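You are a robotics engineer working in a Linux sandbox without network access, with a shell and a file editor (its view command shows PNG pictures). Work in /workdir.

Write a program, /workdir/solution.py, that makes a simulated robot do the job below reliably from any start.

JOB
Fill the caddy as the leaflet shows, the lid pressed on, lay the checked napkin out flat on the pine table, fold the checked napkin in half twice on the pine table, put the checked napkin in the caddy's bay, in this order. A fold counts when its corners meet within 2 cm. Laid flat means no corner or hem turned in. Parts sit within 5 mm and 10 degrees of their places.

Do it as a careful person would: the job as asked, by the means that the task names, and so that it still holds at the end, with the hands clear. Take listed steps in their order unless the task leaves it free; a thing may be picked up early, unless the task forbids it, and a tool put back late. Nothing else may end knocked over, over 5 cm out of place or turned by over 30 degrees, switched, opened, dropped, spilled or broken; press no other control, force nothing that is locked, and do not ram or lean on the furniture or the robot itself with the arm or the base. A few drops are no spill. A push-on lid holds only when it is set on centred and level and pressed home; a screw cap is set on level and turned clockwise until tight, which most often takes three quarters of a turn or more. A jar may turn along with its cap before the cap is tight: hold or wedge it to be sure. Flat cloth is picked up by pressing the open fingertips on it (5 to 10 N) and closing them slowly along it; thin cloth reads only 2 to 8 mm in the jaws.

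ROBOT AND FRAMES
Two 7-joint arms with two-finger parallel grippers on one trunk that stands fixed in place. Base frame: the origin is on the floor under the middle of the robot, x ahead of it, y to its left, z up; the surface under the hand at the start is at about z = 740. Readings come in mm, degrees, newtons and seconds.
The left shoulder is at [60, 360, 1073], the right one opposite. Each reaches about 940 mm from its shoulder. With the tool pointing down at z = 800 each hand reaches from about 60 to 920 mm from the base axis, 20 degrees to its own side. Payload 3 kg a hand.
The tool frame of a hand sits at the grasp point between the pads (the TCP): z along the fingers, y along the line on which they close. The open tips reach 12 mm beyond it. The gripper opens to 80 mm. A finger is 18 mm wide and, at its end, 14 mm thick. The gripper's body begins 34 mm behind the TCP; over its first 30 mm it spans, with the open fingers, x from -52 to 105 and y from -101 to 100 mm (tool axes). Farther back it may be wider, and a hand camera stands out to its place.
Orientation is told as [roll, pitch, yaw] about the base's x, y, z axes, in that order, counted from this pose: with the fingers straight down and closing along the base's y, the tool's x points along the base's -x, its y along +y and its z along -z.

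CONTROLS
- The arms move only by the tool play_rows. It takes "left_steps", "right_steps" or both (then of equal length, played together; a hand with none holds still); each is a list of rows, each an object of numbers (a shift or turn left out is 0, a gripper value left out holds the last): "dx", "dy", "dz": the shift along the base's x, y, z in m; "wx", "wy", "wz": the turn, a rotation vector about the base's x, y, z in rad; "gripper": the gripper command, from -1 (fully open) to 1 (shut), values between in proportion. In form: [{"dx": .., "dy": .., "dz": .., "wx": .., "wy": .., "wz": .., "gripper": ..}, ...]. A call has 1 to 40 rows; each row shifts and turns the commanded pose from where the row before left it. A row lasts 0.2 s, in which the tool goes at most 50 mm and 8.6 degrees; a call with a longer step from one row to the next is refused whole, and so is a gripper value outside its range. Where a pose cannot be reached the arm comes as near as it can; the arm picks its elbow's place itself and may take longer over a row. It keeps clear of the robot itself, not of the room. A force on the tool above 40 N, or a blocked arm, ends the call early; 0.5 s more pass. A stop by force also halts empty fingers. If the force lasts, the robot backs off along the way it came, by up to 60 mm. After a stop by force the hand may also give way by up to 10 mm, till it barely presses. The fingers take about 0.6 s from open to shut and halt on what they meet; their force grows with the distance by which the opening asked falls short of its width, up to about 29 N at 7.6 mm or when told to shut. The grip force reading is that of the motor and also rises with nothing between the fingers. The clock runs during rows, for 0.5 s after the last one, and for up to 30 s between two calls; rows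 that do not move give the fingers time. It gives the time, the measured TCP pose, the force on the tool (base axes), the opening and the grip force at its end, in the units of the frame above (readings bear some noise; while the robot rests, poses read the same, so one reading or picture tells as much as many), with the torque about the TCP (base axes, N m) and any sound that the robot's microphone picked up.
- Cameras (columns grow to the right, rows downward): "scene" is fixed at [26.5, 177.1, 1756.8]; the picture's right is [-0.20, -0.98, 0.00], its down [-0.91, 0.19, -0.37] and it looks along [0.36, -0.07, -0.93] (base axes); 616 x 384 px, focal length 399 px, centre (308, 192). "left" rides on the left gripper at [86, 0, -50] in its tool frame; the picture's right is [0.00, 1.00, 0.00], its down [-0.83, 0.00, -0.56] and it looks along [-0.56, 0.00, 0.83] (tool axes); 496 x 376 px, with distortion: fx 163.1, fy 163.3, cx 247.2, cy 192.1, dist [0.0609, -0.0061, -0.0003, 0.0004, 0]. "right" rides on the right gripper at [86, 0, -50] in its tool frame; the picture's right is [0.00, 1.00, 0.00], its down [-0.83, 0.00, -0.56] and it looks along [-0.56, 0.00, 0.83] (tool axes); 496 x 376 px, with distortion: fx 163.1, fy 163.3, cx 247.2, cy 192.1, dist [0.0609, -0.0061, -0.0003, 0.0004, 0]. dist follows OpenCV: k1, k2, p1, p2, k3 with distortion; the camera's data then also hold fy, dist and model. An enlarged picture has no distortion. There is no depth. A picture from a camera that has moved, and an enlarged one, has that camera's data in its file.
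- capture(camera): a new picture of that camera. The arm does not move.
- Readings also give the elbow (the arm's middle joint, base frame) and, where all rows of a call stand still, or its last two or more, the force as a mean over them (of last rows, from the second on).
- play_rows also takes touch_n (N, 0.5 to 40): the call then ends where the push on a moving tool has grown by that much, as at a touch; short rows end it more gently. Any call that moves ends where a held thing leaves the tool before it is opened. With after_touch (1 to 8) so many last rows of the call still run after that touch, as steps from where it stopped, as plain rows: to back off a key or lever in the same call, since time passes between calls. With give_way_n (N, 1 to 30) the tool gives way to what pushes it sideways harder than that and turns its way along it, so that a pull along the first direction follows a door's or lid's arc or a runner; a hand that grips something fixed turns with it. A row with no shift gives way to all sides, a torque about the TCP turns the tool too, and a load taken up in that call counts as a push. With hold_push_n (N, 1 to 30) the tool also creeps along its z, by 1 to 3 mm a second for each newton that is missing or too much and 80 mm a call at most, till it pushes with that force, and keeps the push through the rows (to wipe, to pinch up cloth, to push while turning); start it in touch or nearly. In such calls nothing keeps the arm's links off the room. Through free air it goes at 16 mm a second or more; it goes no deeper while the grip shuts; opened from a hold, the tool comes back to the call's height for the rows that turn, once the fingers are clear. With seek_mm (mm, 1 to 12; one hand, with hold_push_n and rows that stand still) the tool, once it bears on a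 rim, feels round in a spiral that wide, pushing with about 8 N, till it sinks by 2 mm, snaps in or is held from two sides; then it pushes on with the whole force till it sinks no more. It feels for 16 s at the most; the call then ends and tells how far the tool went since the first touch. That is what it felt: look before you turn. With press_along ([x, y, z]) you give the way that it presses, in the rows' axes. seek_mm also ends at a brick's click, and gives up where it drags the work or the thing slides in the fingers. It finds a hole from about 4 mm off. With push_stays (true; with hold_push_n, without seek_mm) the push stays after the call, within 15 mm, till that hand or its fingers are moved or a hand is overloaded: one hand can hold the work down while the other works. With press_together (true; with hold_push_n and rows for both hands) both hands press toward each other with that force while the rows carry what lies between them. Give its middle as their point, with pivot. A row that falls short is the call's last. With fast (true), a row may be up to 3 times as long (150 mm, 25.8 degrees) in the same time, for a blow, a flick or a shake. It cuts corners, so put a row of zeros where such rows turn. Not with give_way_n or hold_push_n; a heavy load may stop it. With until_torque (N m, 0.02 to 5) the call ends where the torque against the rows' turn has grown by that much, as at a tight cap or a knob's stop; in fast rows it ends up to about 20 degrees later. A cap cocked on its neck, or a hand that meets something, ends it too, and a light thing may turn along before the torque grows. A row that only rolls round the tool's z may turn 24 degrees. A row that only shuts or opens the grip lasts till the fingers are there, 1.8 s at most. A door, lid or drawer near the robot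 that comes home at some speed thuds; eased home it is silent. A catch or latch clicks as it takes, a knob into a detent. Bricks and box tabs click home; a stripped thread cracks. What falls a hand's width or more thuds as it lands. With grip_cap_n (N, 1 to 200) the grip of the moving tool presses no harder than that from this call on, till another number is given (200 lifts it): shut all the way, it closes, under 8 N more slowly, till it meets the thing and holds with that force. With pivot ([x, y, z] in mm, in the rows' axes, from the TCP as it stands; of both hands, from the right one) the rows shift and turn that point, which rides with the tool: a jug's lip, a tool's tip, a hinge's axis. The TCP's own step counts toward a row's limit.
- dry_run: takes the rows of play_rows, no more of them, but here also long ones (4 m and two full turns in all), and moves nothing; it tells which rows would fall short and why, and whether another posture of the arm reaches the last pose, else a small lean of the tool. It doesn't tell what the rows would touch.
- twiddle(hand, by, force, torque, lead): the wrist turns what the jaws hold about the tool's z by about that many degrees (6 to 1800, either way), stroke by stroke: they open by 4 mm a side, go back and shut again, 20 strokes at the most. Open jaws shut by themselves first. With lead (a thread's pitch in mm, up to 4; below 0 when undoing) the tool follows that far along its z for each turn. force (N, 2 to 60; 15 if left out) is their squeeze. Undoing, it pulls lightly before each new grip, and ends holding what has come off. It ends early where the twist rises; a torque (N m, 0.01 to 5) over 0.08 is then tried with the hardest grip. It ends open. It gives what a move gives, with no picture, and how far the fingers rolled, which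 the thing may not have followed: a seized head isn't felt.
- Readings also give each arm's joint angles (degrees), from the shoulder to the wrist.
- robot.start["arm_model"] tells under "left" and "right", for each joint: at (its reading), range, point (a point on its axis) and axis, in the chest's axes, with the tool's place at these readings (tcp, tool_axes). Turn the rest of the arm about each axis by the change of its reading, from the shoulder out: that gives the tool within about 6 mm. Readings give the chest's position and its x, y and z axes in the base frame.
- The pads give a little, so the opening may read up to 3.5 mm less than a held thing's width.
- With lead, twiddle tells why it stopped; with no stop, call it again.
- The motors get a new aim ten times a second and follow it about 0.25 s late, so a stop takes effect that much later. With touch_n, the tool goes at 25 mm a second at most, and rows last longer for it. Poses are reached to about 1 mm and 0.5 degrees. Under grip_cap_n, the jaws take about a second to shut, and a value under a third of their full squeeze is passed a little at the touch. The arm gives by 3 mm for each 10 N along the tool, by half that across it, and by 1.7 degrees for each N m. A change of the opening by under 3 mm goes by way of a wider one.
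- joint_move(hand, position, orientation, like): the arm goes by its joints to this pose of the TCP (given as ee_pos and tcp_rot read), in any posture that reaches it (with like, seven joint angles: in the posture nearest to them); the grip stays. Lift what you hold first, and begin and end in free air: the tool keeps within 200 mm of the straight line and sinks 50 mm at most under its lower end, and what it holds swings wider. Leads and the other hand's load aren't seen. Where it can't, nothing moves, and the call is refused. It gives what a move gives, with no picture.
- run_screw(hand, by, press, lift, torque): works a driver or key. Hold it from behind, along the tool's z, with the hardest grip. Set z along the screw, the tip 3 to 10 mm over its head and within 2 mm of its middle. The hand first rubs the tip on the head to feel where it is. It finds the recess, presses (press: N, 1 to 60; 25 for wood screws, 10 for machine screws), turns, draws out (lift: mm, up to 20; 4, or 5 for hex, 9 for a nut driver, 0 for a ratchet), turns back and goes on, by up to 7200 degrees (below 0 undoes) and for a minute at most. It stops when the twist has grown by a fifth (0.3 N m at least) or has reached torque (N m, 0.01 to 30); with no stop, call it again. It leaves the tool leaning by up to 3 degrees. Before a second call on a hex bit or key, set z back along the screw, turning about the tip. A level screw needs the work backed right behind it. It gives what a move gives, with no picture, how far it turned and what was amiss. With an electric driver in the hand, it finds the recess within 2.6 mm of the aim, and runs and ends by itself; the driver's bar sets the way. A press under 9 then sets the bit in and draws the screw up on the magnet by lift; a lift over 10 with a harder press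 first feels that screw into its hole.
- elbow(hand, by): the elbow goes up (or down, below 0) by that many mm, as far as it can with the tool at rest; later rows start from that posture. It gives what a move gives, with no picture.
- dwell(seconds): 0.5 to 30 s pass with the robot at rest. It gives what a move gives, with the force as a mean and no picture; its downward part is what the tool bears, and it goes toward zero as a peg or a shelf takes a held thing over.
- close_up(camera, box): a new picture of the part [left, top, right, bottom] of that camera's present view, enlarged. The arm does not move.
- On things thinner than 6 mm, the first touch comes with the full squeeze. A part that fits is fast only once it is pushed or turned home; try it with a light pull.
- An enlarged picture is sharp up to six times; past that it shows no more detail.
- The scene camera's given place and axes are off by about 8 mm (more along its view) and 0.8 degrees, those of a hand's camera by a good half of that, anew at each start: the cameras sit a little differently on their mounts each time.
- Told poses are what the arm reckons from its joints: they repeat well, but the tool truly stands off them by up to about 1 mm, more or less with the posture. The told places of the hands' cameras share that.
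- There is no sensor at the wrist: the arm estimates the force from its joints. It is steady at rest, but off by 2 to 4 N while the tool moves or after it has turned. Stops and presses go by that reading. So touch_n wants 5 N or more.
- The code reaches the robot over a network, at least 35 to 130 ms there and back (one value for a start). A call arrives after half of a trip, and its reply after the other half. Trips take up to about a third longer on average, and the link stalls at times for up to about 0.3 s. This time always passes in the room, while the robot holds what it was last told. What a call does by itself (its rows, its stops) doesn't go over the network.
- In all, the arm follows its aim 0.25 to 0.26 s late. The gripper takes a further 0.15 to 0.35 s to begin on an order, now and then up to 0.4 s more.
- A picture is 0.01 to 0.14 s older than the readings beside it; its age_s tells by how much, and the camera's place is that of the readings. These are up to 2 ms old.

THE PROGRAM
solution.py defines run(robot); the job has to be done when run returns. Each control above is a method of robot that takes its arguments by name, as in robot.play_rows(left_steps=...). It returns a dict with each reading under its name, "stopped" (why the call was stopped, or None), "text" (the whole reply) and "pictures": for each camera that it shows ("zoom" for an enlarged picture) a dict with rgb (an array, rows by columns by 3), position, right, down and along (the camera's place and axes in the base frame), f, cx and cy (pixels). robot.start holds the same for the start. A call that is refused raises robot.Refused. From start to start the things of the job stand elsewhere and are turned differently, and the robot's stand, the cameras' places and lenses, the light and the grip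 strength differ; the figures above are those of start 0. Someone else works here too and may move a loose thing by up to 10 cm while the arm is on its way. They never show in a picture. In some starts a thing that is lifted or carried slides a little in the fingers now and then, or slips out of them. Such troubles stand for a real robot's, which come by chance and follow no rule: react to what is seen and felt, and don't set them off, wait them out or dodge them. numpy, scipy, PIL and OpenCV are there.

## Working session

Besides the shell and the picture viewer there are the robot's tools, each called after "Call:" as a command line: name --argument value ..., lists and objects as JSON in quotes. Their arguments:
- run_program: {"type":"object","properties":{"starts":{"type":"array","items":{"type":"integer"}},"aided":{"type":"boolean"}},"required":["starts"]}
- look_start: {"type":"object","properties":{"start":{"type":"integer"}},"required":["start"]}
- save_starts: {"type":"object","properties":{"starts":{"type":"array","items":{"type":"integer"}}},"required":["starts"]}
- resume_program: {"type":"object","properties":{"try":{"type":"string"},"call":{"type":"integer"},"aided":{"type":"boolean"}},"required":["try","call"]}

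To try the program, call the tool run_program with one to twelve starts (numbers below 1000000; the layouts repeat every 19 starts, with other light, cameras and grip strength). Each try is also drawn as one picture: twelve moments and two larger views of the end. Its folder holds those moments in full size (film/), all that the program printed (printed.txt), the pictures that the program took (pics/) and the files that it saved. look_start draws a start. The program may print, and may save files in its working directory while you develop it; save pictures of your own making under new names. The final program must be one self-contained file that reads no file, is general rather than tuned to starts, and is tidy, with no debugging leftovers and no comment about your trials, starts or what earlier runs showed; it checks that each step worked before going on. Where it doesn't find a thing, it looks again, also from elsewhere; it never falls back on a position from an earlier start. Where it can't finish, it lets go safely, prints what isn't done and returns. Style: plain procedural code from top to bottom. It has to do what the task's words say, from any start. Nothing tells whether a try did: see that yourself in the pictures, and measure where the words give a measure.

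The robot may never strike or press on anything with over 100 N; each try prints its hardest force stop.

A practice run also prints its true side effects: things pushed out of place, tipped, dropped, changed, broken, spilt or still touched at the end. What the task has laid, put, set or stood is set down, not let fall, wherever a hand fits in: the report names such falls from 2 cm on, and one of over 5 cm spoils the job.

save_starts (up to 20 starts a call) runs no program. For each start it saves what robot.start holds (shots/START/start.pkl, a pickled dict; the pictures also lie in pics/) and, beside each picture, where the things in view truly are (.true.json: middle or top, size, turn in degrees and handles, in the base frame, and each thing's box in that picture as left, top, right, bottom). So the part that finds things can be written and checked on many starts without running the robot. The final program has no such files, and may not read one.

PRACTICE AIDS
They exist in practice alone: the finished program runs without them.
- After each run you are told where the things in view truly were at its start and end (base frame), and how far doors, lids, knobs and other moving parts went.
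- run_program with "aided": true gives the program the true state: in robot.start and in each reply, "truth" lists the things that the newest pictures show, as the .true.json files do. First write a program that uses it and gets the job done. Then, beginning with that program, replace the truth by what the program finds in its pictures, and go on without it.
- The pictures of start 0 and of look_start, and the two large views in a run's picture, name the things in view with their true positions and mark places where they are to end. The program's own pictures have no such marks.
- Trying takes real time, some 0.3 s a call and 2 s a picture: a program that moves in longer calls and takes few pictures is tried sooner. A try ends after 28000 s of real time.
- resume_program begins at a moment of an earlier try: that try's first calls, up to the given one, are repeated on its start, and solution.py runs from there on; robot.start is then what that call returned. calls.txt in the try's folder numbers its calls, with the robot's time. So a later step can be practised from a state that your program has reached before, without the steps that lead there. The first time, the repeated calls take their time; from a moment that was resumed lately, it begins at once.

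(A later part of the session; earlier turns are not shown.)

```bash
cd /workdir; cat f/70_cloth_vis.py f/80_napkin.py
```

```text
# ---------------------------------------------------------------- finding the napkin

NAPKIN = 320.0
CHECK = NAPKIN / 14
CLOTH_TOP = TABLE + 1.5


def disc(radius):
    return cv2.getStructuringElement(cv2.MORPH_ELLIPSE, (2 * radius + 1, 2 * radius + 1))


def napkin_map(view, middle, half, in_bay=False):
    """The napkin as seen from above, in cells of 1 mm, or None: its mask, its outline and how red it is."""
    low = np.round(middle[:2]) - half
    grid = floor_grid(low, low + 2 * half, 1.0)
    pixels = project(view, at_height(grid, CLOTH_TOP + 7 * in_bay))
    colour, seen = sample(view, pixels)
    for z in (TABLE + 30,) if in_bay else (TABLE, TABLE + 30, TABLE + 70):
        local = to_frame(on_plane(view, pixels, z), state['caddy'])
        if in_bay:
            seen &= np.abs(local - BAY).max(-1) < 125
        else:
            seen &= (np.abs(local) - CADDY_HALF).max(-1) > 2 if z < TABLE + 50 else np.abs(local - WELLS['chili'][:2]).max(-1) > 22
    red, yellow = tints(colour)
    checks = cv2.morphologyEx((seen & (red - yellow > 0.45)).astype(np.uint8), cv2.MORPH_OPEN, disc(1))
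    around = seen & (cv2.dilate(checks, disc(22)) == 0) & (cv2.dilate(checks, disc(50)) > 0)
    within = (cv2.morphologyEx(checks, cv2.MORPH_CLOSE, disc(10)) > 0) & (cv2.dilate(checks, disc(2)) == 0)
    if within.sum() < 300 or around.sum() < 300:
        return None
    pale = yellow < (np.median(yellow[around]) + np.median(yellow[within])) / 2
    mask = seen & (pale | (red - yellow > 0.3)) & (cv2.dilate(checks, disc(24)) > 0)
    mask = cv2.morphologyEx(cv2.morphologyEx(mask.astype(np.uint8), cv2.MORPH_CLOSE, disc(1)), cv2.MORPH_OPEN, disc(2))
    outline = max(cv2.findContours(mask, cv2.RETR_EXTERNAL, cv2.CHAIN_APPROX_NONE)[0], key=cv2.contourArea)
    mask = cv2.drawContours(np.zeros_like(mask), [outline], -1, 1, -1)
    free = cv2.erode(seen.astype(np.uint8), disc(3), borderValue=0)[outline[:, 0, 1], outline[:, 0, 0]] > 0
    return {'low': low, 'mask': mask.astype(np.float32), 'outline': outline[:, 0, ::-1] + low, 'free': free, 'redness': red,
            'middle': grid[mask > 0].mean(0), 'share': cv2.contourArea(outline) / NAPKIN ** 2}


def map_values(cloth, layer, points):
    cells = (points - cloth['low'])[..., ::-1].astype(np.float32)
    return cv2.remap(cloth[layer], cells.reshape(len(cells), -1, 2), None, cv2.INTER_LINEAR).reshape(points.shape[:-1])


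def corner_scores(cloth, frames):
    """How much each frame (x, y, turn of the diagonal, skew, two stretches) looks like a true corner, from 0 to 1.

    A true corner has two straight hems, and checks that begin at them. Also tells whether they begin with a red
    stripe, going along the clockwise hem and along the other."""
    ways = [frames[:, 4 + k, None] * toward(frames[:, 2] + side * (45 + frames[:, 3])).T for k, side in enumerate((-1, 1))]

    def values(layer, spots):
        return map_values(cloth, layer, frames[:, None, :2] + spots[:, :1] * ways[0][:, None] + spots[:, 1:] * ways[1][:, None])

    squares = floor_grid((0, 0), (4, 4), 1).reshape(-1, 2)
    squares = np.repeat(squares[squares.sum(1) < 5], 4, 0)
    redness = values('redness', (squares + np.resize([[0.25, 0.25], [0.25, 0.75], [0.75, 0.25], [0.75, 0.75]], squares.shape)) * CHECK / 2)
    redness = (redness - redness.mean(1, keepdims=True)) / (redness.std(1, keepdims=True) + 0.02)
    stripes = np.array([[0, 0], [0, 1], [1, 0], [1, 1]])
    dyed = ((squares + stripes[:, None]) % 2).sum(-1)
    pattern = np.array([0.0, 0.2, 1.0])[dyed]
    pattern = (pattern - pattern.mean(1, keepdims=True)) / pattern.std(1, keepdims=True)
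    match = redness @ pattern.T / len(squares)
    along = np.arange(3.0, 40.0, 3.0)
    hem = lambda off: np.concatenate([np.c_[along, 0 * along + off], np.c_[0 * along + off, along]])
    edges = (values('mask', hem(2.5)) - values('mask', hem(-2.5))).reshape(len(frames), 2, -1).mean(2)
    return np.maximum(match.max(1), 0) * np.sqrt(np.maximum(edges, 0).prod(1)), stripes[match.argmax(1)]


def fit_corner(cloth, tip, inward):
    random = np.random.default_rng(1)
    mean, spread = np.array([*tip, inward, 0, 1, 1]), np.array([4, 4, 8, 4, 0.05, 0.05])
    for _ in range(9):
        frames = mean + spread * random.normal(size=(250, 6))
        scores, _ = corner_scores(cloth, frames)
        scores -= 0.0005 * frames[:, 3] ** 2 + 2 * ((frames[:, 4:] - 1) ** 2).sum(1)
        best = frames[np.argsort(-scores)[:20]]
        mean, spread = best.mean(0), 0.3 * spread + 0.8 * best.std(0)
    score, dyed = corner_scores(cloth, mean[None])
    return {'tip': mean[:2], 'inward': mean[2], 'score': score[0], 'dyed': dyed[0], 'frame': mean}


def outline_corners(cloth):
    """The outline's sharp bends, each fitted as a corner, the truest first."""
    points, arm = cloth['outline'].astype(float), 22
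    ahead, behind = np.roll(points, -arm, 0) - points, np.roll(points, arm, 0) - points
    ahead, behind = (way / np.maximum(np.linalg.norm(way, axis=1, keepdims=True), 1) for way in (ahead, behind))
    inward = ahead + behind
    sharp = (ahead * behind).sum(1) - 2 * (map_values(cloth, 'mask', (points + 6 * inward)[:, None])[:, 0] < 0.5)
    corners = []
    while sharp.max() > -0.72 and len(corners) < 12:
        best = np.argmax(sharp)
        corners.append(fit_corner(cloth, points[best] - 2 * unit(inward[best]), heading(inward[best])))
        sharp[np.linalg.norm(points - points[best], axis=1) < 22] = -2
    return sorted(corners, key=lambda corner: -corner['score'])


def four_sides(cloth):
    """Corners of the straight-sided figure that the outline follows: near right, near left, far left, far right."""
    points = cloth['outline'].astype(np.float32)
    centre, _, angle = cv2.minAreaRect(points)
    local = (points - centre) @ np.array([toward(wrap(angle, 90)), toward(wrap(angle, 90) + 90)]).T
    local /= np.abs(local).max(0)
    lines = []
    for axis, sign in ((1, -1), (0, -1), (1, 1), (0, 1)):
        side = points[sign * local[:, axis] > 1.15 * np.abs(local[:, 1 - axis])]
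        dx, dy, x, y = cv2.fitLine(side if len(side) > 1 else points, cv2.DIST_L1, 0, 0.01, 0.01).ravel()
        lines.append([-dy, dx, dx * y - dy * x])
    lines = np.array(lines, float)
    return np.array([np.linalg.lstsq(lines[[k, k - 3], :2], lines[[k, k - 3], 2], rcond=None)[0] for k in range(4)])


def side_lengths(corners):
    """Near, left, far and right."""
    return np.linalg.norm(corners - np.roll(corners, -1, 0), axis=1)


def off_outline(cloth, points):
    """How far each of these points is from the cloth's outline."""
    return np.linalg.norm(np.asarray(points)[:, None] - cloth['outline'], axis=-1).min(1)


def unevenness(cloth, corners):
    """How far the outline strays from the straight sides between these corners."""
    return off_outline(cloth, np.linspace(corners, np.roll(corners, -1, 0), 30).reshape(-1, 2)).max()


# ---------------------------------------------------------------- handling cloth

PRESS_HEIGHT = TABLE + 11


def look_at_napkin(middle):
    """The map of the whole napkin, from above this place or else from places round it."""
    make_room_for('left')
    searches = [middle + way for way in ((0, 250), (150, 0), (0, -250))]
    partial = None
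    for _ in range(5):
        travel('left', *viewpoint('left', at_height(middle + [30, 0], TABLE), 0, 375, 10), 80)
        cloth = napkin_map(wide_view('left'), middle, 300)
        if cloth and cloth['free'].all():
            radius = np.linalg.norm(cloth['outline'] - cloth['middle'], axis=1).max()
            view = close_view('left', at_height(cloth['middle'], TABLE), 0.9 * radius + 20)
            closer = napkin_map(view, cloth['middle'], int(radius) + 60)
            keep('look', views=[view], middle=cloth['middle']); cloth_log('look')  #D
            return closer if closer and closer['free'].all() else cloth
        log('not whole', cloth and cloth['middle'])  #D
        partial = cloth or partial
        if cloth is None and not searches:
            break
        middle = cloth['middle'] if cloth else searches.pop(0)
    if partial is None:
        raise GiveUp('the napkin was not found')
    return partial


def corner_closely(hand, corner):
    """The corner as the hand's camera sees it now in an enlarged picture; as before if it sees no cloth."""
    view = close_view(hand, at_height(corner['tip'] + 15 * toward(corner['inward']), TABLE), 55)
    cloth = napkin_map(view, corner['tip'], 90)
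    keep('corner', views=[view], middle=corner['tip'])  #D
    if cloth is None:
        return corner
    fits = [fit_corner(cloth, corner['tip'], corner['inward'])]
    fits += [fit for fit in outline_corners(cloth) if np.linalg.norm(fit['tip'] - corner['tip']) < 20]
    return max(fits, key=lambda fit: fit['score'])


def lies_still(hand, cloth, point, radius):
    """Whether the hand's camera sees the napkin's outline round this point where it was."""
    now = napkin_map(wide_view(hand), point, radius + 40)
    edge = [] if now is None else now['outline'][now['free'] & (np.linalg.norm(now['outline'] - point, axis=1) < radius)]
    log('   still', hand, len(edge) and np.percentile(off_outline(cloth, edge), [50, 70, 90]))  #D
    return len(edge) > 30 and np.percentile(off_outline(cloth, edge), 70) < 11


def hover(grips, gap=80):
    """Bring the hands over their points; grips maps hands to (point, orientation)."""
    return all(travel(hand, at_height(point, TABLE + 80), turned, gap, clear=TABLE + 130) for hand, (point, turned) in grips.items())


def press_on(grips, gap, height=PRESS_HEIGHT):
    """Set the fingertips down on the cloth."""
    arrived = go([{hand: (at_height(point, TABLE + 45), turned, gap) for hand, (point, turned) in grips.items()},
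                  {hand: (at_height(point, max(height, TABLE + 22)),) for hand, (point, _) in grips.items()}], step=20)
    if arrived:
        go([{hand: (at_height(point, height),) for hand, (point, _) in grips.items()}], step=4)
    return arrived and all(position(hand)[2] < height + 14 for hand in grips)


def pinch(grips, gap, creep=None):
    """Press the open fingertips on the cloth, shut them slowly and lift a little; tells whether all hold cloth.

    A hand that is given a direction to creep in goes that way as it shuts, so that its leading finger stays put."""
    if not press_on(grips, gap):
        return False
    for _ in range(3):
        widths = np.linspace(gap, 0, max(2, int(gap // 6) + 1))[1:]
        shifts = {hand: at_height((creep or {}).get(hand, np.zeros(2)) * gap / 2 / len(widths), 0) for hand in grips}
        reply = call('play_rows', **{hand + '_steps': [row(shifts[hand], gap=width) for width in widths] + [row()] * 2 for hand in grips})
        gap = max(opening(hand) for hand in grips)
        if not reply['stopped']:
            break
    go([{hand: (at_height(position(hand), PRESS_HEIGHT + 18),) for hand in grips}], step=10)
    log('pinch', [opening(hand) for hand in grips])  #D
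    return holds_cloth(grips)


def holds_cloth(hands):
    return all(0.9 < opening(hand) < 14 for hand in hands)


def release(hands, gap=24):
    set_gap(hands, gap)
    go([{hand: (position(hand) + 20 * UP,) for hand in hands},
        {hand: (at_height(position(hand), max(position(hand)[2] + 20, TABLE + 110)),) for hand in hands}], step=20)


def stroke(start, end, height=PRESS_HEIGHT):
    """Draw the shut fingertips of the left hand along: pressed on they drag the cloth, higher up they smooth it."""
    nearest = min(np.linalg.norm(point - SHOULDER['left']) for point in np.linspace(start, end, 5))
    turned = tool(bearing('left', start), np.clip((320 - nearest) / 4, 0, 20))
    tips = 12 * turned[:2, 2]
    if hover({'left': (start - tips, turned)}, 0) and press_on({'left': (start - tips, turned)}, 0, height):
        move('left', at_height(end - tips, height), step=15)
    move('left', at_height(position('left'), TABLE + 80), step=30)


# ---------------------------------------------------------------- laying the napkin out

def work_corner():
    """Where the near right corner of the spread napkin is to lie: on the table, in reach and clear of the caddy."""
    y = max(state['caddy'][1] + 215, state['first caddy'][1] + 215, *(seat(name)[1] + 140 for name in PARTS))
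    inner_reach = np.sqrt(max(0, 306 ** 2 - (y + NAPKIN - 10 - SHOULDER['left'][1]) ** 2))
    return np.array([max(state['near'] + 10, SHOULDER['left'][0] + inner_reach), y])


def within_reach(hand, point):
    return 295 < np.linalg.norm(point - SHOULDER[hand]) < 785


def hem_pairs(cloth, corners):
    """Pairs of corners that end one hem across the robot's front, as (merit, whether it is the far one, corners by hand)."""
    points, pairs = cloth['outline'][::8], []
    walked = np.cumsum(np.linalg.norm(points - np.roll(points, 1, 0), axis=1))
    for first in corners:
        for second in corners:
            hem = second['tip'] - first['tip']
            slants = wrap(first['inward'] - heading(hem) - 25), wrap(heading(-hem) - second['inward'] - 25)
            ends = [walked[np.argmin(np.linalg.norm(points - corner['tip'], axis=1))] for corner in (first, second)]
            length = abs(wrap(ends[1] - ends[0], walked[-1]))
            follows = (second['dyed'] == [first['dyed'][1], 1 - first['dyed'][0]]).all()
            if follows and np.linalg.norm(hem) > 150 and length < NAPKIN + 70 and abs(hem[1]) > 0.6 * abs(hem[0]) and max(np.abs(slants)) < 60:
                pairs.append((first['score'] * second['score'] - abs(length - NAPKIN) / 200, hem[1] > 0,
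                              dict(zip(HANDS, (second, first) if hem[1] > 0 else (first, second)))))
    return pairs


def widest_hold(cloth, corners):
    """Two places far apart on the near part of the outline, true corners if there are any."""
    pair = {}
    for hand, side in zip(HANDS, (1, -1)):
        outward = toward(115 * side)
        tip = cloth['outline'][np.argmax(cloth['outline'] @ outward)]
        close = cloth['outline'][np.linalg.norm(cloth['outline'] - tip, axis=1) < 50]
        inward = unit(close.mean(0) - tip + 0.05 * (cloth['middle'] - tip))
        guess = {'tip': tip + 12 * inward, 'inward': heading(inward), 'score': 0.0}
        pair[hand] = next((corner for corner in corners if np.linalg.norm(corner['tip'] - tip) < 40), guess)
    return pair


def bring_in_reach(pair, work):
    """Drag one of the corners to where both hands can take them side by side; tells whether that was needed."""
    tips = {hand: pair[hand]['tip'] for hand in HANDS}
    for hand, other, side in (('right', 'left', -1), ('left', 'right', 1)):
        crowded = hand == 'left' and (np.linalg.norm(tips[hand] - tips[other]) < 255 or tips[hand][1] - tips[other][1] < 190)
        if crowded or not within_reach(hand, tips[hand]) or tips[hand][0] < state['near'] - 40 or tips[hand][1] < work[1] - 45:
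            spots = floor_grid((state['near'], work[1] - 20), work + (340, 480), 10.0).reshape(-1, 2)
            distance, apart = np.linalg.norm(spots - SHOULDER[hand], axis=1), np.linalg.norm(spots - tips[other], axis=1)
            costs = (np.linalg.norm(spots - tips[hand], axis=1) + 9 * np.maximum(0, np.abs(distance - 540) - 220)
                     + (hand == 'left') * (5 * np.maximum(0, 280 - apart) + 5 * np.maximum(0, 220 - side * (spots - tips[other])[:, 1])))
            inside = 22 * toward(pair[hand]['inward'])
            log('drag', hand, tips[hand], spots[np.argmin(costs)])  #D
            stroke(tips[hand] + inside, spots[np.argmin(costs)] + inside)
            return True
    return False


def take_corners(cloth, pair):
    """Pinch a corner with each hand, each after a last look; tells whether both are held."""
    grips = {}
    for hand, corner in pair.items():
        yaw = corner['inward'] + 180 * (hand == 'left' and abs(wrap(corner['inward'])) > 95)
        if not hover({hand: (corner['tip'], tool(yaw))}) or not lies_still(hand, cloth, corner['tip'], 40):
            return False
        seen = corner_closely(hand, corner) if corner['score'] else corner
        log('hover', hand, seen['tip'] - corner['tip'], seen['score'])  #D
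        seen = seen if seen['score'] > 0.6 else corner
        grips[hand] = (seen['tip'] + 14 * toward(seen['inward']), tool(yaw + wrap(seen['inward'] - corner['inward'])))
    return pinch(grips, 42)


def spread(work, pair):
    """Lift the napkin by the two held corners, draw their hem straight, and lay it down from far to near."""
    reverse = {hand: 180 * (toward(pair[hand]['inward']) @ orientation(hand)[:2, 0] > 0) for hand in HANDS}

    def both(x, z, half, tilt=0, yaw=45):
        return {hand: (np.array([work[0] + x, work[1] + NAPKIN / 2 + side * half, z]),
                       turn((0, 1, 0), -tilt) @ tool(reverse[hand] - yaw * side)) for hand, side in zip(HANDS, (1, -1))}

    half = min(135, np.linalg.norm(position('left') - position('right')) / 2)
    go([{hand: (position(hand) + 60 * UP,) for hand in HANDS}, both(230, 1095, half, 25)], step=30)
    if holds_cloth(HANDS):
        call('play_rows', left_steps=[row([0, 3, 0])] * int((160 - half) / 3), right_steps=[row([0, -3, 0])] * int((160 - half) / 3), touch_n=6)
        half = (position('left')[1] - position('right')[1]) / 2 - 1.5
    log('half', half, holds_cloth(HANDS))  #D
    if V['shake']: go([both(290, 1095, half - 3, 25), both(170, 1095, half - 3, 25), both(290, 1095, half - 3, 25), both(170, 1095, half - 3, 25)], step=120, fast=True)  #D
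    go([both(335, 1075, half, 30), both(200, 905, half, 25), both(80, 790, half), both(10, 756, half)], step=25)
    release(HANDS)


def hang_out(point, work):
    """Pinch the top layer here, lift it till the napkin hangs free, and trail it out over the table."""
    turned = tool(bearing('left', point))
    if hover({'left': (point, turned)}) and pinch({'left': (point, turned)}, 42):
        go([{'left': (at_height(point, TABLE + 200),)}, {'left': (at_height(work + (190, 90), TABLE + 440), tool(0))},
            {'left': (at_height(work + (190, 20), TABLE + 400),)}, {'left': (at_height(work + (190, 260), TABLE + 100),)},
            {'left': (at_height(work + (190, 400), TABLE + 18),)}], step=30)
    release(['left'])


def lies_flat(cloth, corners):
    square = four_sides(cloth)
    log('QUAD flat', square.round(), side_lengths(square).round(), off_outline(cloth, square).round(), unevenness(cloth, square), cloth['share'])  #D
    return (cloth['share'] > 0.93 and np.abs(side_lengths(square) - NAPKIN).max() < 20 and unevenness(cloth, square) < 10
            and all(any(np.linalg.norm(corner['tip'] - point) < 15 for corner in corners) for point in square))


def lay_flat(middle):
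    """Spread the napkin until it is seen to lie flat at the work place; gives its map."""
    work, far_last, spreads = work_corner(), True, 0
    for attempt in range(16):
        cloth = look_at_napkin(middle)
        middle = cloth['middle']
        corners = [corner_closely('left', corner) for corner in outline_corners(cloth)[:5] if corner['score'] > 0.35]
        log('corners', *['%d,%d>%d:%d/%d%d' % (*c['tip'], c['inward'], 100 * c['score'], *c['dyed']) for c in corners])  #D
        corners = [corner for corner in corners if corner['score'] > 0.5]
        if lies_flat(cloth, corners) and np.linalg.norm(four_sides(cloth)[:2] - work - [[0, 0], [0, NAPKIN]], axis=1).max() < 30:
            return cloth
        pairs = hem_pairs(cloth, corners)
        _, far, pair = max(pairs, key=lambda pair: pair[0] + 0.3 * (pair[1] != far_last), default=(0, False, widest_hold(cloth, corners)))
        log('pair', len(pairs), far, pair['left']['tip'], pair['right']['tip'])  #D
        if attempt % 6 == 5 and cloth['share'] < 0.8:
            corner = max(pair.values(), key=lambda corner: corner['score'])
            hang_out(corner['tip'] + 30 * toward(corner['inward']), work)
        elif not bring_in_reach(pair, work):
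            if take_corners(cloth, pair):
                spread(work, pair)
                middle, far_last = work + NAPKIN / 2, far
            else:
                release(HANDS)
    raise GiveUp('the napkin does not lie flat')


# ---------------------------------------------------------------- folding and stowing

def arch(start, end, landing):
    """Points on a low arch from one hem over to the other."""
    span = np.linalg.norm(end - start)
    return [at_height(start + along * (end - start), landing + height * span)
            for along, height in ((0.12, 0.14), (0.4, 0.34), (0.62, 0.3), (0.88, 0.11), (1.0, 0.0))]


def take_edges(cloth, edges, bite, radius):
    """Pinch the cloth's edge with the outer finger on the table; edges maps hands to (point, inward direction, yaw)."""
    gap = bite + 12
    grips = {hand: (point + (bite - gap / 2) * inward, tool(yaw)) for hand, (point, inward, yaw) in edges.items()}
    return (hover(grips) and all(lies_still(hand, cloth, edges[hand][0], radius) for hand in edges)
            and pinch(grips, gap, {hand: edges[hand][1] * V['creep'] for hand in edges}))


def fold_once(cloth):
    """Carry the near corners over onto the far ones."""
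    square, edges, paths = four_sides(cloth), {}, {}
    for hand, near, far, beside, side in (('left', 1, 2, 0, -1), ('right', 0, 3, 1, 1)):
        along, inset = unit(square[far] - square[near]), 11 * unit(square[beside] - square[near])
        edges[hand] = (square[near] + inset, along, heading(along) + 90 * side)
        paths[hand] = arch(square[near] + inset, square[far] + inset - 26 * along, TABLE + 26)
    done = take_edges(cloth, edges, 22, 50) and go(
        [{hand: (paths[hand][k], turn((0, 1, 0), -tilt) @ tool(edges[hand][2])) for hand in HANDS}
         for k, tilt in enumerate((0, 10, 22, 22, 22))], step=20)
    release(HANDS, 20)
    return done


def fold_again(cloth):
    """Carry both layers of the right end over onto the left end, and smooth the corners out."""
    strip = four_sides(cloth)
    start, end = (strip[0] + V['at'] * (strip[3] - strip[0])), (strip[1] + V['at'] * (strip[2] - strip[1]))
    along = unit(end - start)
    done = (take_edges(cloth, {'left': (start, along, heading(along) - 90)}, 32, 100) and opening('left') > 3.2
            and go([{'left': (point,)} for point in arch(start, end - 24 * along, TABLE + 19)], step=20))
    release(['left'], 20)
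    if done:
        look_at_napkin(end - 80 * along)  #D
        for corner in strip[1:3]:
            middle = (strip[1] + strip[2]) / 2 - 95 * along
            stroke(middle, corner + 15 * unit(corner - middle), TABLE + 12 + V['sweep'])
    return done


def stow(cloth):
    """Take the folded napkin by its back and draw it over the wall into the bay."""
    square = four_sides(cloth)
    start = (square[0] + square[3]) / 2
    along = unit((square[1] + square[2]) / 2 - start)
    bay, way = from_frame(BAY, state['caddy']), toward(90 + wrap(state['caddy'][2], 90))
    level = tool(heading(way) - 90)
    leaning = turn(at_height(toward(heading(way) - 90), 0), -12) @ level
    done = take_edges(cloth, {'left': (start, along, heading(along) - 90)}, 30, 100) and go(
        [{'left': (at_height(start - 30 * along, TABLE + 50),)}, {'left': (at_height(bay + 150 * way, TABLE + 62), level)},
         {'left': (at_height(bay + 60 * way, TABLE + 62), leaning)}, {'left': (at_height(bay - 25 * way, TABLE + 45),)},
         {'left': (at_height(bay - 56 * way, TABLE + 29),)}], step=15)
    release(['left'], 24)
    return done
```

```bash
cd /workdir; cat f/05_debug.py f/30_cam.py f/40_caddy_vis.py f/85_begin.py f/90_main.py; cat mk.sh ids.py x4.py rs.py x3.py
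```

```text
import time  #D
def log(*a):  #D
    with open('log.txt', 'a') as f: print('%6.1f' % state['reading']['t'], *[str(np.round(np.array(x, float), 2).tolist()).replace(' ', '') if isinstance(x, (np.ndarray, float, np.floating)) else x for x in a], file=f)  #D
def note(control, reply):  #D
    state['n'] = state.get('n', 0) + 1  #D
    if 'truth' in reply: state.setdefault('truth', {}).update({t['name']: t for t in reply['truth']})  #D
    if control == 'dry_run':  #D
        if any('fall short' in k for k in reply): log('   dry', reply['text'][:200].replace('\n', ' '))  #D
    elif 'left_ee_pos' in reply and control != 'close_up':  #D
        extra = {k: v for k, v in reply.items() if not k.startswith(('left_', 'right_', 'chest')) and 'joints allow' not in k and k not in ('t', 'text', 'pictures', 'truth', 'stopped')}  #D
        s = ' '.join('%s%s%s F%s g%s' % (h[0].upper(), reply[h + '_ee_pos'], reply[h + '_tcp_rot'], reply[h + '_contact_force'], '%s j%d,%d,%d' % (reply[h + '_finger_gap'], *reply[h + '_joint angles'][:3])) for h in ('left', 'right') if np.abs(np.subtract(state.get('was' + h, 0), reply[h + '_ee_pos'] + [reply[h + '_finger_gap']])).max() > 0.9)  #D
        for h in ('left', 'right'): state['was' + h] = reply[h + '_ee_pos'] + [reply[h + '_finger_gap']]  #D
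        log('   #%d' % state['n'], s.replace(', ', ','), (reply['stopped'] or '').split(';')[0].replace('stopped in ', '').replace('the force on the tool', 'force')[:90], extra or '', *[l for l in reply['text'].split('\n') if l.startswith('heard')])  #D
def keep(tag, **data):  #D
    import pickle; state['kept'] = state.get('kept', 0) + 1  #D
    def slim(x): return {k: slim(v) for k, v in x.items() if k != 'colour'} if isinstance(x, dict) else [slim(v) for v in x] if isinstance(x, list) else x  #D
    pickle.dump(slim(dict(data, state={k: v for k, v in state.items() if k not in ('robot', 'reading')})), open('k%02d_%s.pkl' % (state['kept'], tag), 'wb'))  #D
def cloth_log(tag):  #D
    n = state.get('truth', {}).get('checked napkin', {})  #D
    log('TRUE', tag, str(np.array(n.get('own_corners', [])).astype(int).tolist()).replace(', ', ','), n.get('lies_open'), n.get('top_z'))  #D
# ---------------------------------------------------------------- pictures

def as_view(picture, hand):
    """A picture as logarithms of its colours, with the camera's told place."""
    colour = np.log(cv2.GaussianBlur(picture['rgb'].astype(np.float32), (0, 0), 0.7) + 8)
    return {'hand': hand, 'colour': colour, 'focus': picture['f'], 'centre': np.array([picture['cx'], picture['cy']]),
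            'told': (np.array(picture['position'], float),
                     np.array([picture['right'], picture['down'], picture['along']], float)),
            'rgb': picture['rgb'],  #D
            }


def camera_pose(view, mount=None):
    """The camera's place and axes, corrected by how it sits on its mount (a shift and a turn)."""
    mount = state['mount'][view['hand']] if mount is None else mount
    place, axes = view['told']
    return place + mount[:3] @ axes, Rotation.from_rotvec(mount[3:], degrees=True).as_matrix() @ axes


def project(view, points):
    place, axes = camera_pose(view)
    local = (np.asarray(points, float) - place) @ axes.T
    return view['centre'] + view['focus'] * local[..., :2] / np.maximum(local[..., 2:], 1.0)


def rays(view, pixels, mount=None):
    place, axes = camera_pose(view, mount)
    return place, at_height((pixels - view['centre']) / view['focus'], 1.0) @ axes


def on_plane(view, pixels, z, mount=None):
    place, way = rays(view, pixels, mount)
    return place + way * ((z - place[2]) / way[..., 2])[..., None]


def sample(view, pixels, image=None):
    """The picture's values at these pixels, and which of the pixels lie inside it."""
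    image = view['colour'] if image is None else image
    grid = (pixels - 0.5).astype(np.float32).reshape(pixels.shape[0], -1, 2)
    values = cv2.remap(image, grid, None, cv2.INTER_LINEAR, borderMode=cv2.BORDER_REPLICATE)
    inside = (pixels > 1).all(-1) & (pixels[..., 0] < image.shape[1] - 1) & (pixels[..., 1] < image.shape[0] - 1)
    return values.reshape(pixels.shape[:-1] + image.shape[2:]), inside


def floor_grid(low, high, cell):
    """Points of a map whose rows run along x and whose columns run along y."""
    return np.stack(np.meshgrid(np.arange(low[0], high[0], cell), np.arange(low[1], high[1], cell), indexing='ij'), -1)


def tints(colour):
    """How much redder than green, and how much greener than blue."""
    return colour[..., 0] - colour[..., 1], colour[..., 1] - colour[..., 2]


def ramp(value, low, high):
    """0 at low, 1 at high, and in proportion between them."""
    return np.clip((value - low) / (high - low), 0, 1)


def likeness(colour, hand):
    """How grey, red, yellow and butter-pale a colour is, each from 0 to 1, judged against the table's wood."""
    glare = ramp(colour[..., :2].min(-1), 5.49, 5.54) * ramp(colour[..., 1] - state['wood'][hand][1], 0.08, 0.16)
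    colour = colour - state['wood'][hand]
    red, yellow = tints(colour)
    like = {'grey': ramp(yellow, -0.12, -0.2) * ramp(red, 0.1, 0.0), 'red': ramp(red, 0.25, 0.5),
            'yellow': ramp(yellow - 1.3 * red, 0.1, 0.2) * ramp(yellow, -0.3, -0.2)}
    washed_out = ramp(red, -0.05, -0.12) * ramp(colour[..., 1], -0.15, 0.05)
    return like | {'pale': np.maximum(like['yellow'], washed_out) * ramp(yellow, 0.5, 0.3), 'glare': glare}


def find_edges(view, points, normals, reach, weights=(1.0, 0.0, 0.0)):
    """Pixels of the clearest colour step within reach of each point, along its normal, and the steps' heights."""
    offsets = np.arange(-reach - 1.5, reach + 1.6, 0.25)
    pixels = project(view, points[:, None] + normals[:, None] * offsets[:, None])
    colour, inside = sample(view, pixels)
    channels = np.stack([np.exp(colour).mean(-1) / np.exp(colour).mean((1, 2))[:, None], *tints(colour)], -1)
    step = np.linalg.norm((channels[:, 8:] - channels[:, :-8]) * weights, axis=-1)
    best = np.argmax(step * (1 - 0.5 * (offsets[4:-4] / (reach + 1)) ** 2), 1)
    index = np.arange(len(points))
    sound = inside.all(1) & (best > 0) & (best < step.shape[1] - 1)
    return pixels[index, best + 4], step[index, best] * sound


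def wide_view(hand):
    """All that the hand's camera sees clear of the fingers."""
    return as_view(call('close_up', camera=hand, box=[80, 0, 416, 240])['pictures']['zoom'], hand)


def close_view(hand, point, radius):
    """An enlarged picture of a ball round the point."""
    focus, centre = state['lens'][hand]
    turned = orientation(hand)
    right, down, along = (turned @ np.array([[0, 1, 0], [-0.83, 0, -0.56], [-0.56, 0, 0.83]]).T).T
    way = point - position(hand) - turned @ CAMERA_ON_TOOL
    depth = max(way @ along, 30.0)
    size = np.array([248.0, 188.0])
    half = size * np.clip(1.15 * focus * radius * np.linalg.norm(way) / depth ** 2 / 188, 0.17, 0.72)
    middle = np.clip(centre + focus * np.array([way @ right, way @ down]) / depth,
                     half, 2 * size - half)
    box = [int(value) for value in (*(middle - half), *(middle + half))]
    return as_view(call('close_up', camera=hand, box=box)['pictures']['zoom'], hand)


def viewpoint(hand, point, yaw, distance, slant):
    """A pose, in reach if there is one, from which the camera sees the point slanting so far from straight down."""
    poses = []
    for swing in (0, 15, -15, 30, -30):
        eye = point + distance * (np.cos(np.radians(slant)) * UP - np.sin(np.radians(slant)) * at_height(toward(yaw + swing), 0))
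        for pitch in np.array([0, 10, -10, 20]) + 25 - slant:
            turned = tool(yaw + swing, pitch)
            place = eye - turned @ CAMERA_ON_TOOL
            poses.append((reach_strain(hand, place, turned) + 0.01 * len(poses), place, turned))
    return min(poses, key=lambda pose: pose[0])[1:]


# ---------------------------------------------------------------- finding the caddy

# In the caddy's own axes: the first runs from the wells to the bay, the second along the row of wells.
CADDY_HALF = np.array([147.0, 111.0])
WELL_TOP = TABLE + 22
BAY = np.array([36.0, 0.0])
WELLS = {'salt': (-111.0, -79.0, 17.2), 'pepper': (-111.0, -28.0, 17.2), 'chili': (-111.0, 23.0, 17.2),
         'pot': (-111.0, 76.0, 22.2)}


def from_frame(points, frame):
    """From the axes of something that lies at frame = (x, y, turn) to the base frame."""
    return frame[:2] + np.asarray(points, float) @ np.array([toward(frame[2]), toward(frame[2] + 90)])


def to_frame(points, frame):
    return (np.asarray(points, float)[..., :2] - frame[:2]) @ np.array([toward(frame[2]), toward(frame[2] + 90)]).T


def well_block_outline(wells):
    """Points on the top edges of the block of wells and on the rims of these wells, with their normals."""
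    outline = [((-CADDY_HALF[0], t), (-1, 0)) for t in range(-104, 105, 5)]
    outline += [((t, side * CADDY_HALF[1]), (0, side)) for side in (-1, 1) for t in range(-142, -84, 4)]
    outline += [(WELLS[name][:2] + WELLS[name][2] * toward(angle), toward(angle))
                for name in wells for angle in range(0, 360, 12)]
    return np.array(outline, float).transpose(1, 0, 2)


def spot_caddy(view, wells, near=None):
    """The caddy's rough place (x, y, turn) by its red-brown wood and these empty wells, and how well they match."""
    cell = 4.0
    middle = np.array([550.0, camera_pose(view)[0][1]]) if near is None else near[:2]
    half = 550 if near is None else 300
    grid = floor_grid(middle - half, middle + half, cell)
    colour, inside = sample(view, project(view, at_height(grid, WELL_TOP)))
    red, yellow = tints(colour)
    brown = red - yellow - np.percentile((red - yellow)[inside], 30)
    brown = np.where(inside, np.clip(brown / 0.1 - 1.8, -1, 1) * (brown < 0.7), 0).astype(np.float32)
    light = colour[..., 0]
    dark = np.where(inside, np.clip((cv2.blur(light, (15, 15)) - light) / 0.25, -1, 1), 0).astype(np.float32)
    patch = floor_grid((-192, -192), (193, 193), cell)
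    best = (None, -1.0)
    for angle in np.arange(0, 360, 3) if near is None else near[2] + np.arange(-30, 31, 2):
        local = to_frame(patch, np.array([0.0, 0.0, angle]))
        edge = (np.abs(local) - CADDY_HALF).max(-1)
        shapes = [(brown, edge, 14, 1 / 4)]
        shapes += [(dark, np.linalg.norm(local - WELLS[name][:2], axis=-1) - WELLS[name][2], 8, 1 / 16) for name in wells]
        score = 0
        for image, outside, band, weight in shapes:
            inner, outer = outside < 0, (outside > 0) & (outside < band)
            template = (inner / inner.sum() - outer / outer.sum()).astype(np.float32)
            score = score + weight * cv2.filter2D(image, -1, template, borderType=cv2.BORDER_CONSTANT)
        cell_at = np.unravel_index(np.argmax(score), score.shape)
        if score[cell_at] > best[1]:
            best = (np.append(grid[cell_at], angle), score[cell_at])
    return best


def fit_caddy(views, guesses, wells=tuple(WELLS), calibrate=False):
    """Refine the caddy's place on its edges, from a guess for each view; with calibrate, the cameras' mounts too.

    Also gives the least share of the outline that any view shows where it should be."""
    points, normals = well_block_outline(wells)
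    hands = sorted({view['hand'] for view in views}) if calibrate else []

    def misfits(x, found):
        mounts = dict(state['mount'], **dict(zip(hands, x[3:].reshape(-1, 6))))
        seen = [to_frame(on_plane(view, pixels, WELL_TOP, mounts[view['hand']]), x) for view, (pixels, _) in zip(views, found)]
        return [((there - points) * normals).sum(1)[clear] for there, (_, clear) in zip(seen, found)]

    def cost(x, found):
        return np.concatenate(misfits(x, found) + [(x[3:].reshape(-1, 6) / [4, 4, 4, 0.4, 0.4, 0.4]).ravel()])

    x = np.concatenate([guesses[0]] + [state['mount'][hand] for hand in hands])
    for reach in (7, 5, 3, 2):
        found = []
        for view, guess in zip(views, guesses):
            pixels, step = find_edges(view, at_height(from_frame(points, guess), WELL_TOP),
                                      at_height(from_frame(normals, guess) - guess[:2], 0.0), reach, (1.0, 1.5, 1.5))
            found.append((pixels, step > 0.08))
        if min(clear.sum() for _, clear in found) < 20:
            return x[:3], 0.0
        x = least_squares(cost, x, args=(found,), loss='soft_l1' if reach > 5 else 'cauchy', f_scale=reach / 4, max_nfev=20).x
        state['mount'].update(zip(hands, x[3:].reshape(-1, 6)))
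        guesses = [x[:3]] * len(views)
    return x[:3], min(np.sum(np.abs(misfit) < 1.0) for misfit in misfits(x, found)) / len(points)


def wood_colour(views, caddy):
    """The table's colour, from a strip round the caddy."""
    strip = floor_grid(-CADDY_HALF - 45, CADDY_HALF + 45, 6.0).reshape(1, -1, 2)
    strip = at_height(from_frame(strip[:, (np.abs(strip[0]) - CADDY_HALF).max(1) > 15], caddy), TABLE)
    colour = np.concatenate([values[inside] for values, inside in (sample(view, project(view, strip)) for view in views)])
    red, yellow = np.median(tints(colour), 1)
    return np.median(colour[:, 1]) + np.array([red, 0, -yellow])


def begin(robot):
    lenses = {hand: robot.start['pictures'][hand] for hand in HANDS}
    state.update(robot=robot, reading=robot.start, placed=[], loose={}, wood={}, mount={hand: np.zeros(6) for hand in HANDS},
                 lens={hand: (lens['f'], np.array([lens['cx'], lens['cy']])) for hand, lens in lenses.items()})


def run(robot):
    state.update(robot=robot, reading=robot.start, placed=[], loose={}, wood={},
                 mount={hand: np.zeros(6) for hand in HANDS})
    try:
        calibrate('right')
        calibrate('left')
        fill_caddy()
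        park('right'); log('FILLED')  #D
    except GiveUp as reason:
        print('Not done:', reason)
#!/bin/bash
# mk.sh [main file] : dev build;  mk.sh final : without the #D lines
cd /workdir
if [ "$1" = final ]; then cat f/[1-9]*.py | grep -v '#D$' > solution.py
else cat f/10_base.py f/05_debug.py f/[2-8]*.py ${1:-f/90_main.py} > solution.py; fi
python3 -c "import solution" && wc -l solution.py; date
IDS = {0: [447.0, 365.0], 1: [534.0, 210.0], 2: [495.0, 226.0], 3: [430.0, 166.0], 4: [549.0, 302.0], 5: [552.0, 244.0], 6: [552.0, 226.0], 7: [533.0, 320.0], 8: [556.0, 272.0], 9: [467.0, 129.0], 10: [534.0, 144.0], 11: [519.0, 258.0], 12: [608.0, 323.0], 13: [402.0, 389.0], 14: [542.0, 312.0], 15: [488.0, 237.0], 16: [554.0, 180.0], 17: [482.0, 320.0], 18: [532.0, 202.0]}
V = {}
def layout():
    T = state['truth']; n = T['checked napkin']['centre']
    return min(IDS, key=lambda k: abs(IDS[k][0] - n[0]) + abs(IDS[k][1] - n[1]))

def report(tag, cloth):
    q = four_sides(cloth); log('QUAD', tag, q.round(), side_lengths(q).round(), off_outline(cloth, q).round(), unevenness(cloth, q), cloth['share'])
    return q

def cloth_part():
    work = work_corner(); log('work', work)
    cloth = lay_flat(work + 150); log('FLAT')
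    for k in range(2):
        if fold_once(cloth): break
        cloth = lay_flat(work + 160)
    cloth = look_at_napkin(work + [240, 160]); report('fold1', cloth)
    for k in range(3):
        done = fold_again(cloth)
        cloth = look_at_napkin(work + [240, 200]); report('fold2', cloth)
        if done: break
    stow(cloth)
    bay = from_frame(BAY, state['caddy'])
    travel('left', *viewpoint('left', at_height(bay, TABLE), bearing('left', bay), 300, 10), 80)
    view = close_view('left', at_height(bay, TABLE), 140); keep('bay', views=[view], middle=bay); cloth_log('bay')

def experiment(robot):
    begin(robot)
    state['truth'] = {t['name']: t for t in robot.start['truth']}
    L = layout()
    calibrate('right'); calibrate('left'); state['first caddy'] = state['caddy']
    V.update(shake=L % 2, creep=L // 2 % 2, at=[0.5, 0.65][L // 4 % 2], sweep=[6, 9, 12][L % 3])
    fill_caddy(); log('FILLED', L, V)
    cloth_part()

def run(robot):
    try: experiment(robot)
    except Exception:
        import traceback; log('CRASH', traceback.format_exc()); print('CRASH')
import pickle, os
def restore_state(robot, path):
    state.update(pickle.load(open(path, 'rb'))['state']); state.update(robot=robot, reading=robot.start)
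    state.setdefault('lens', {h: (163.1, np.array([247.2, 192.1])) for h in HANDS})
    for v in state.get('survey', []): v['colour'] = np.log(cv2.GaussianBlur(v['rgb'].astype(np.float32), (0, 0), 0.7) + 8)
def variant():
    for k in range(100):
        try: os.close(os.open('/workdir/cnt/%d' % k, os.O_CREAT | os.O_EXCL)); return k
        except FileExistsError: pass
def report(tag, cloth):
    q = four_sides(cloth); log('QUAD', tag, q.round(), side_lengths(q).round(), shortfalls(cloth, q).round(), round(cloth['area'] / 1024))
    return q
def run(robot):
    try: experiment(robot)
    except Exception:
        import traceback; log('CRASH', traceback.format_exc()); print('CRASH', traceback.format_exc()[-200:])
def experiment(robot):
    restore_state(robot, '/workdir/runs/014_start25/' + LOOK)
    V = [dict(par=0, gap=44, inner=32, back=30), dict(par=0, gap=34, inner=44, back=40), dict(par=1, gap=40, inner=10, back=8)][variant()]
    log('FILLED', V)
    q = report('fold1', look_at_napkin(np.array([600., 235.])))
    a, b = (q[0] + q[3]) / 2, (q[1] + q[2]) / 2
    along = unit(b - a); gap = V['gap']
    p = a + (V['inner'] - (0 if V['par'] else gap / 2)) * along; R = tool(heading(along) - (180 if V['par'] else 90))
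    travel('left', at_height(p, TABLE + 80), R, gap)
    pinch({'left': (p, R)}, gap)
    path = fold_path(p, b - V['back'] * along, TABLE + 19)
    go([{'left': (path[0],)}], step=20); call('close_up', camera='left', box=[110, 110, 386, 320])
    go([{'left': (x,)} for x in path[1:3]], step=20); call('close_up', camera='left', box=[60, 60, 436, 345])
    go([{'left': (x,)} for x in path[3:]], step=20)
    release(['left'], 20)
    q = report('fold2', look_at_napkin(np.array([600., 315.])))
```

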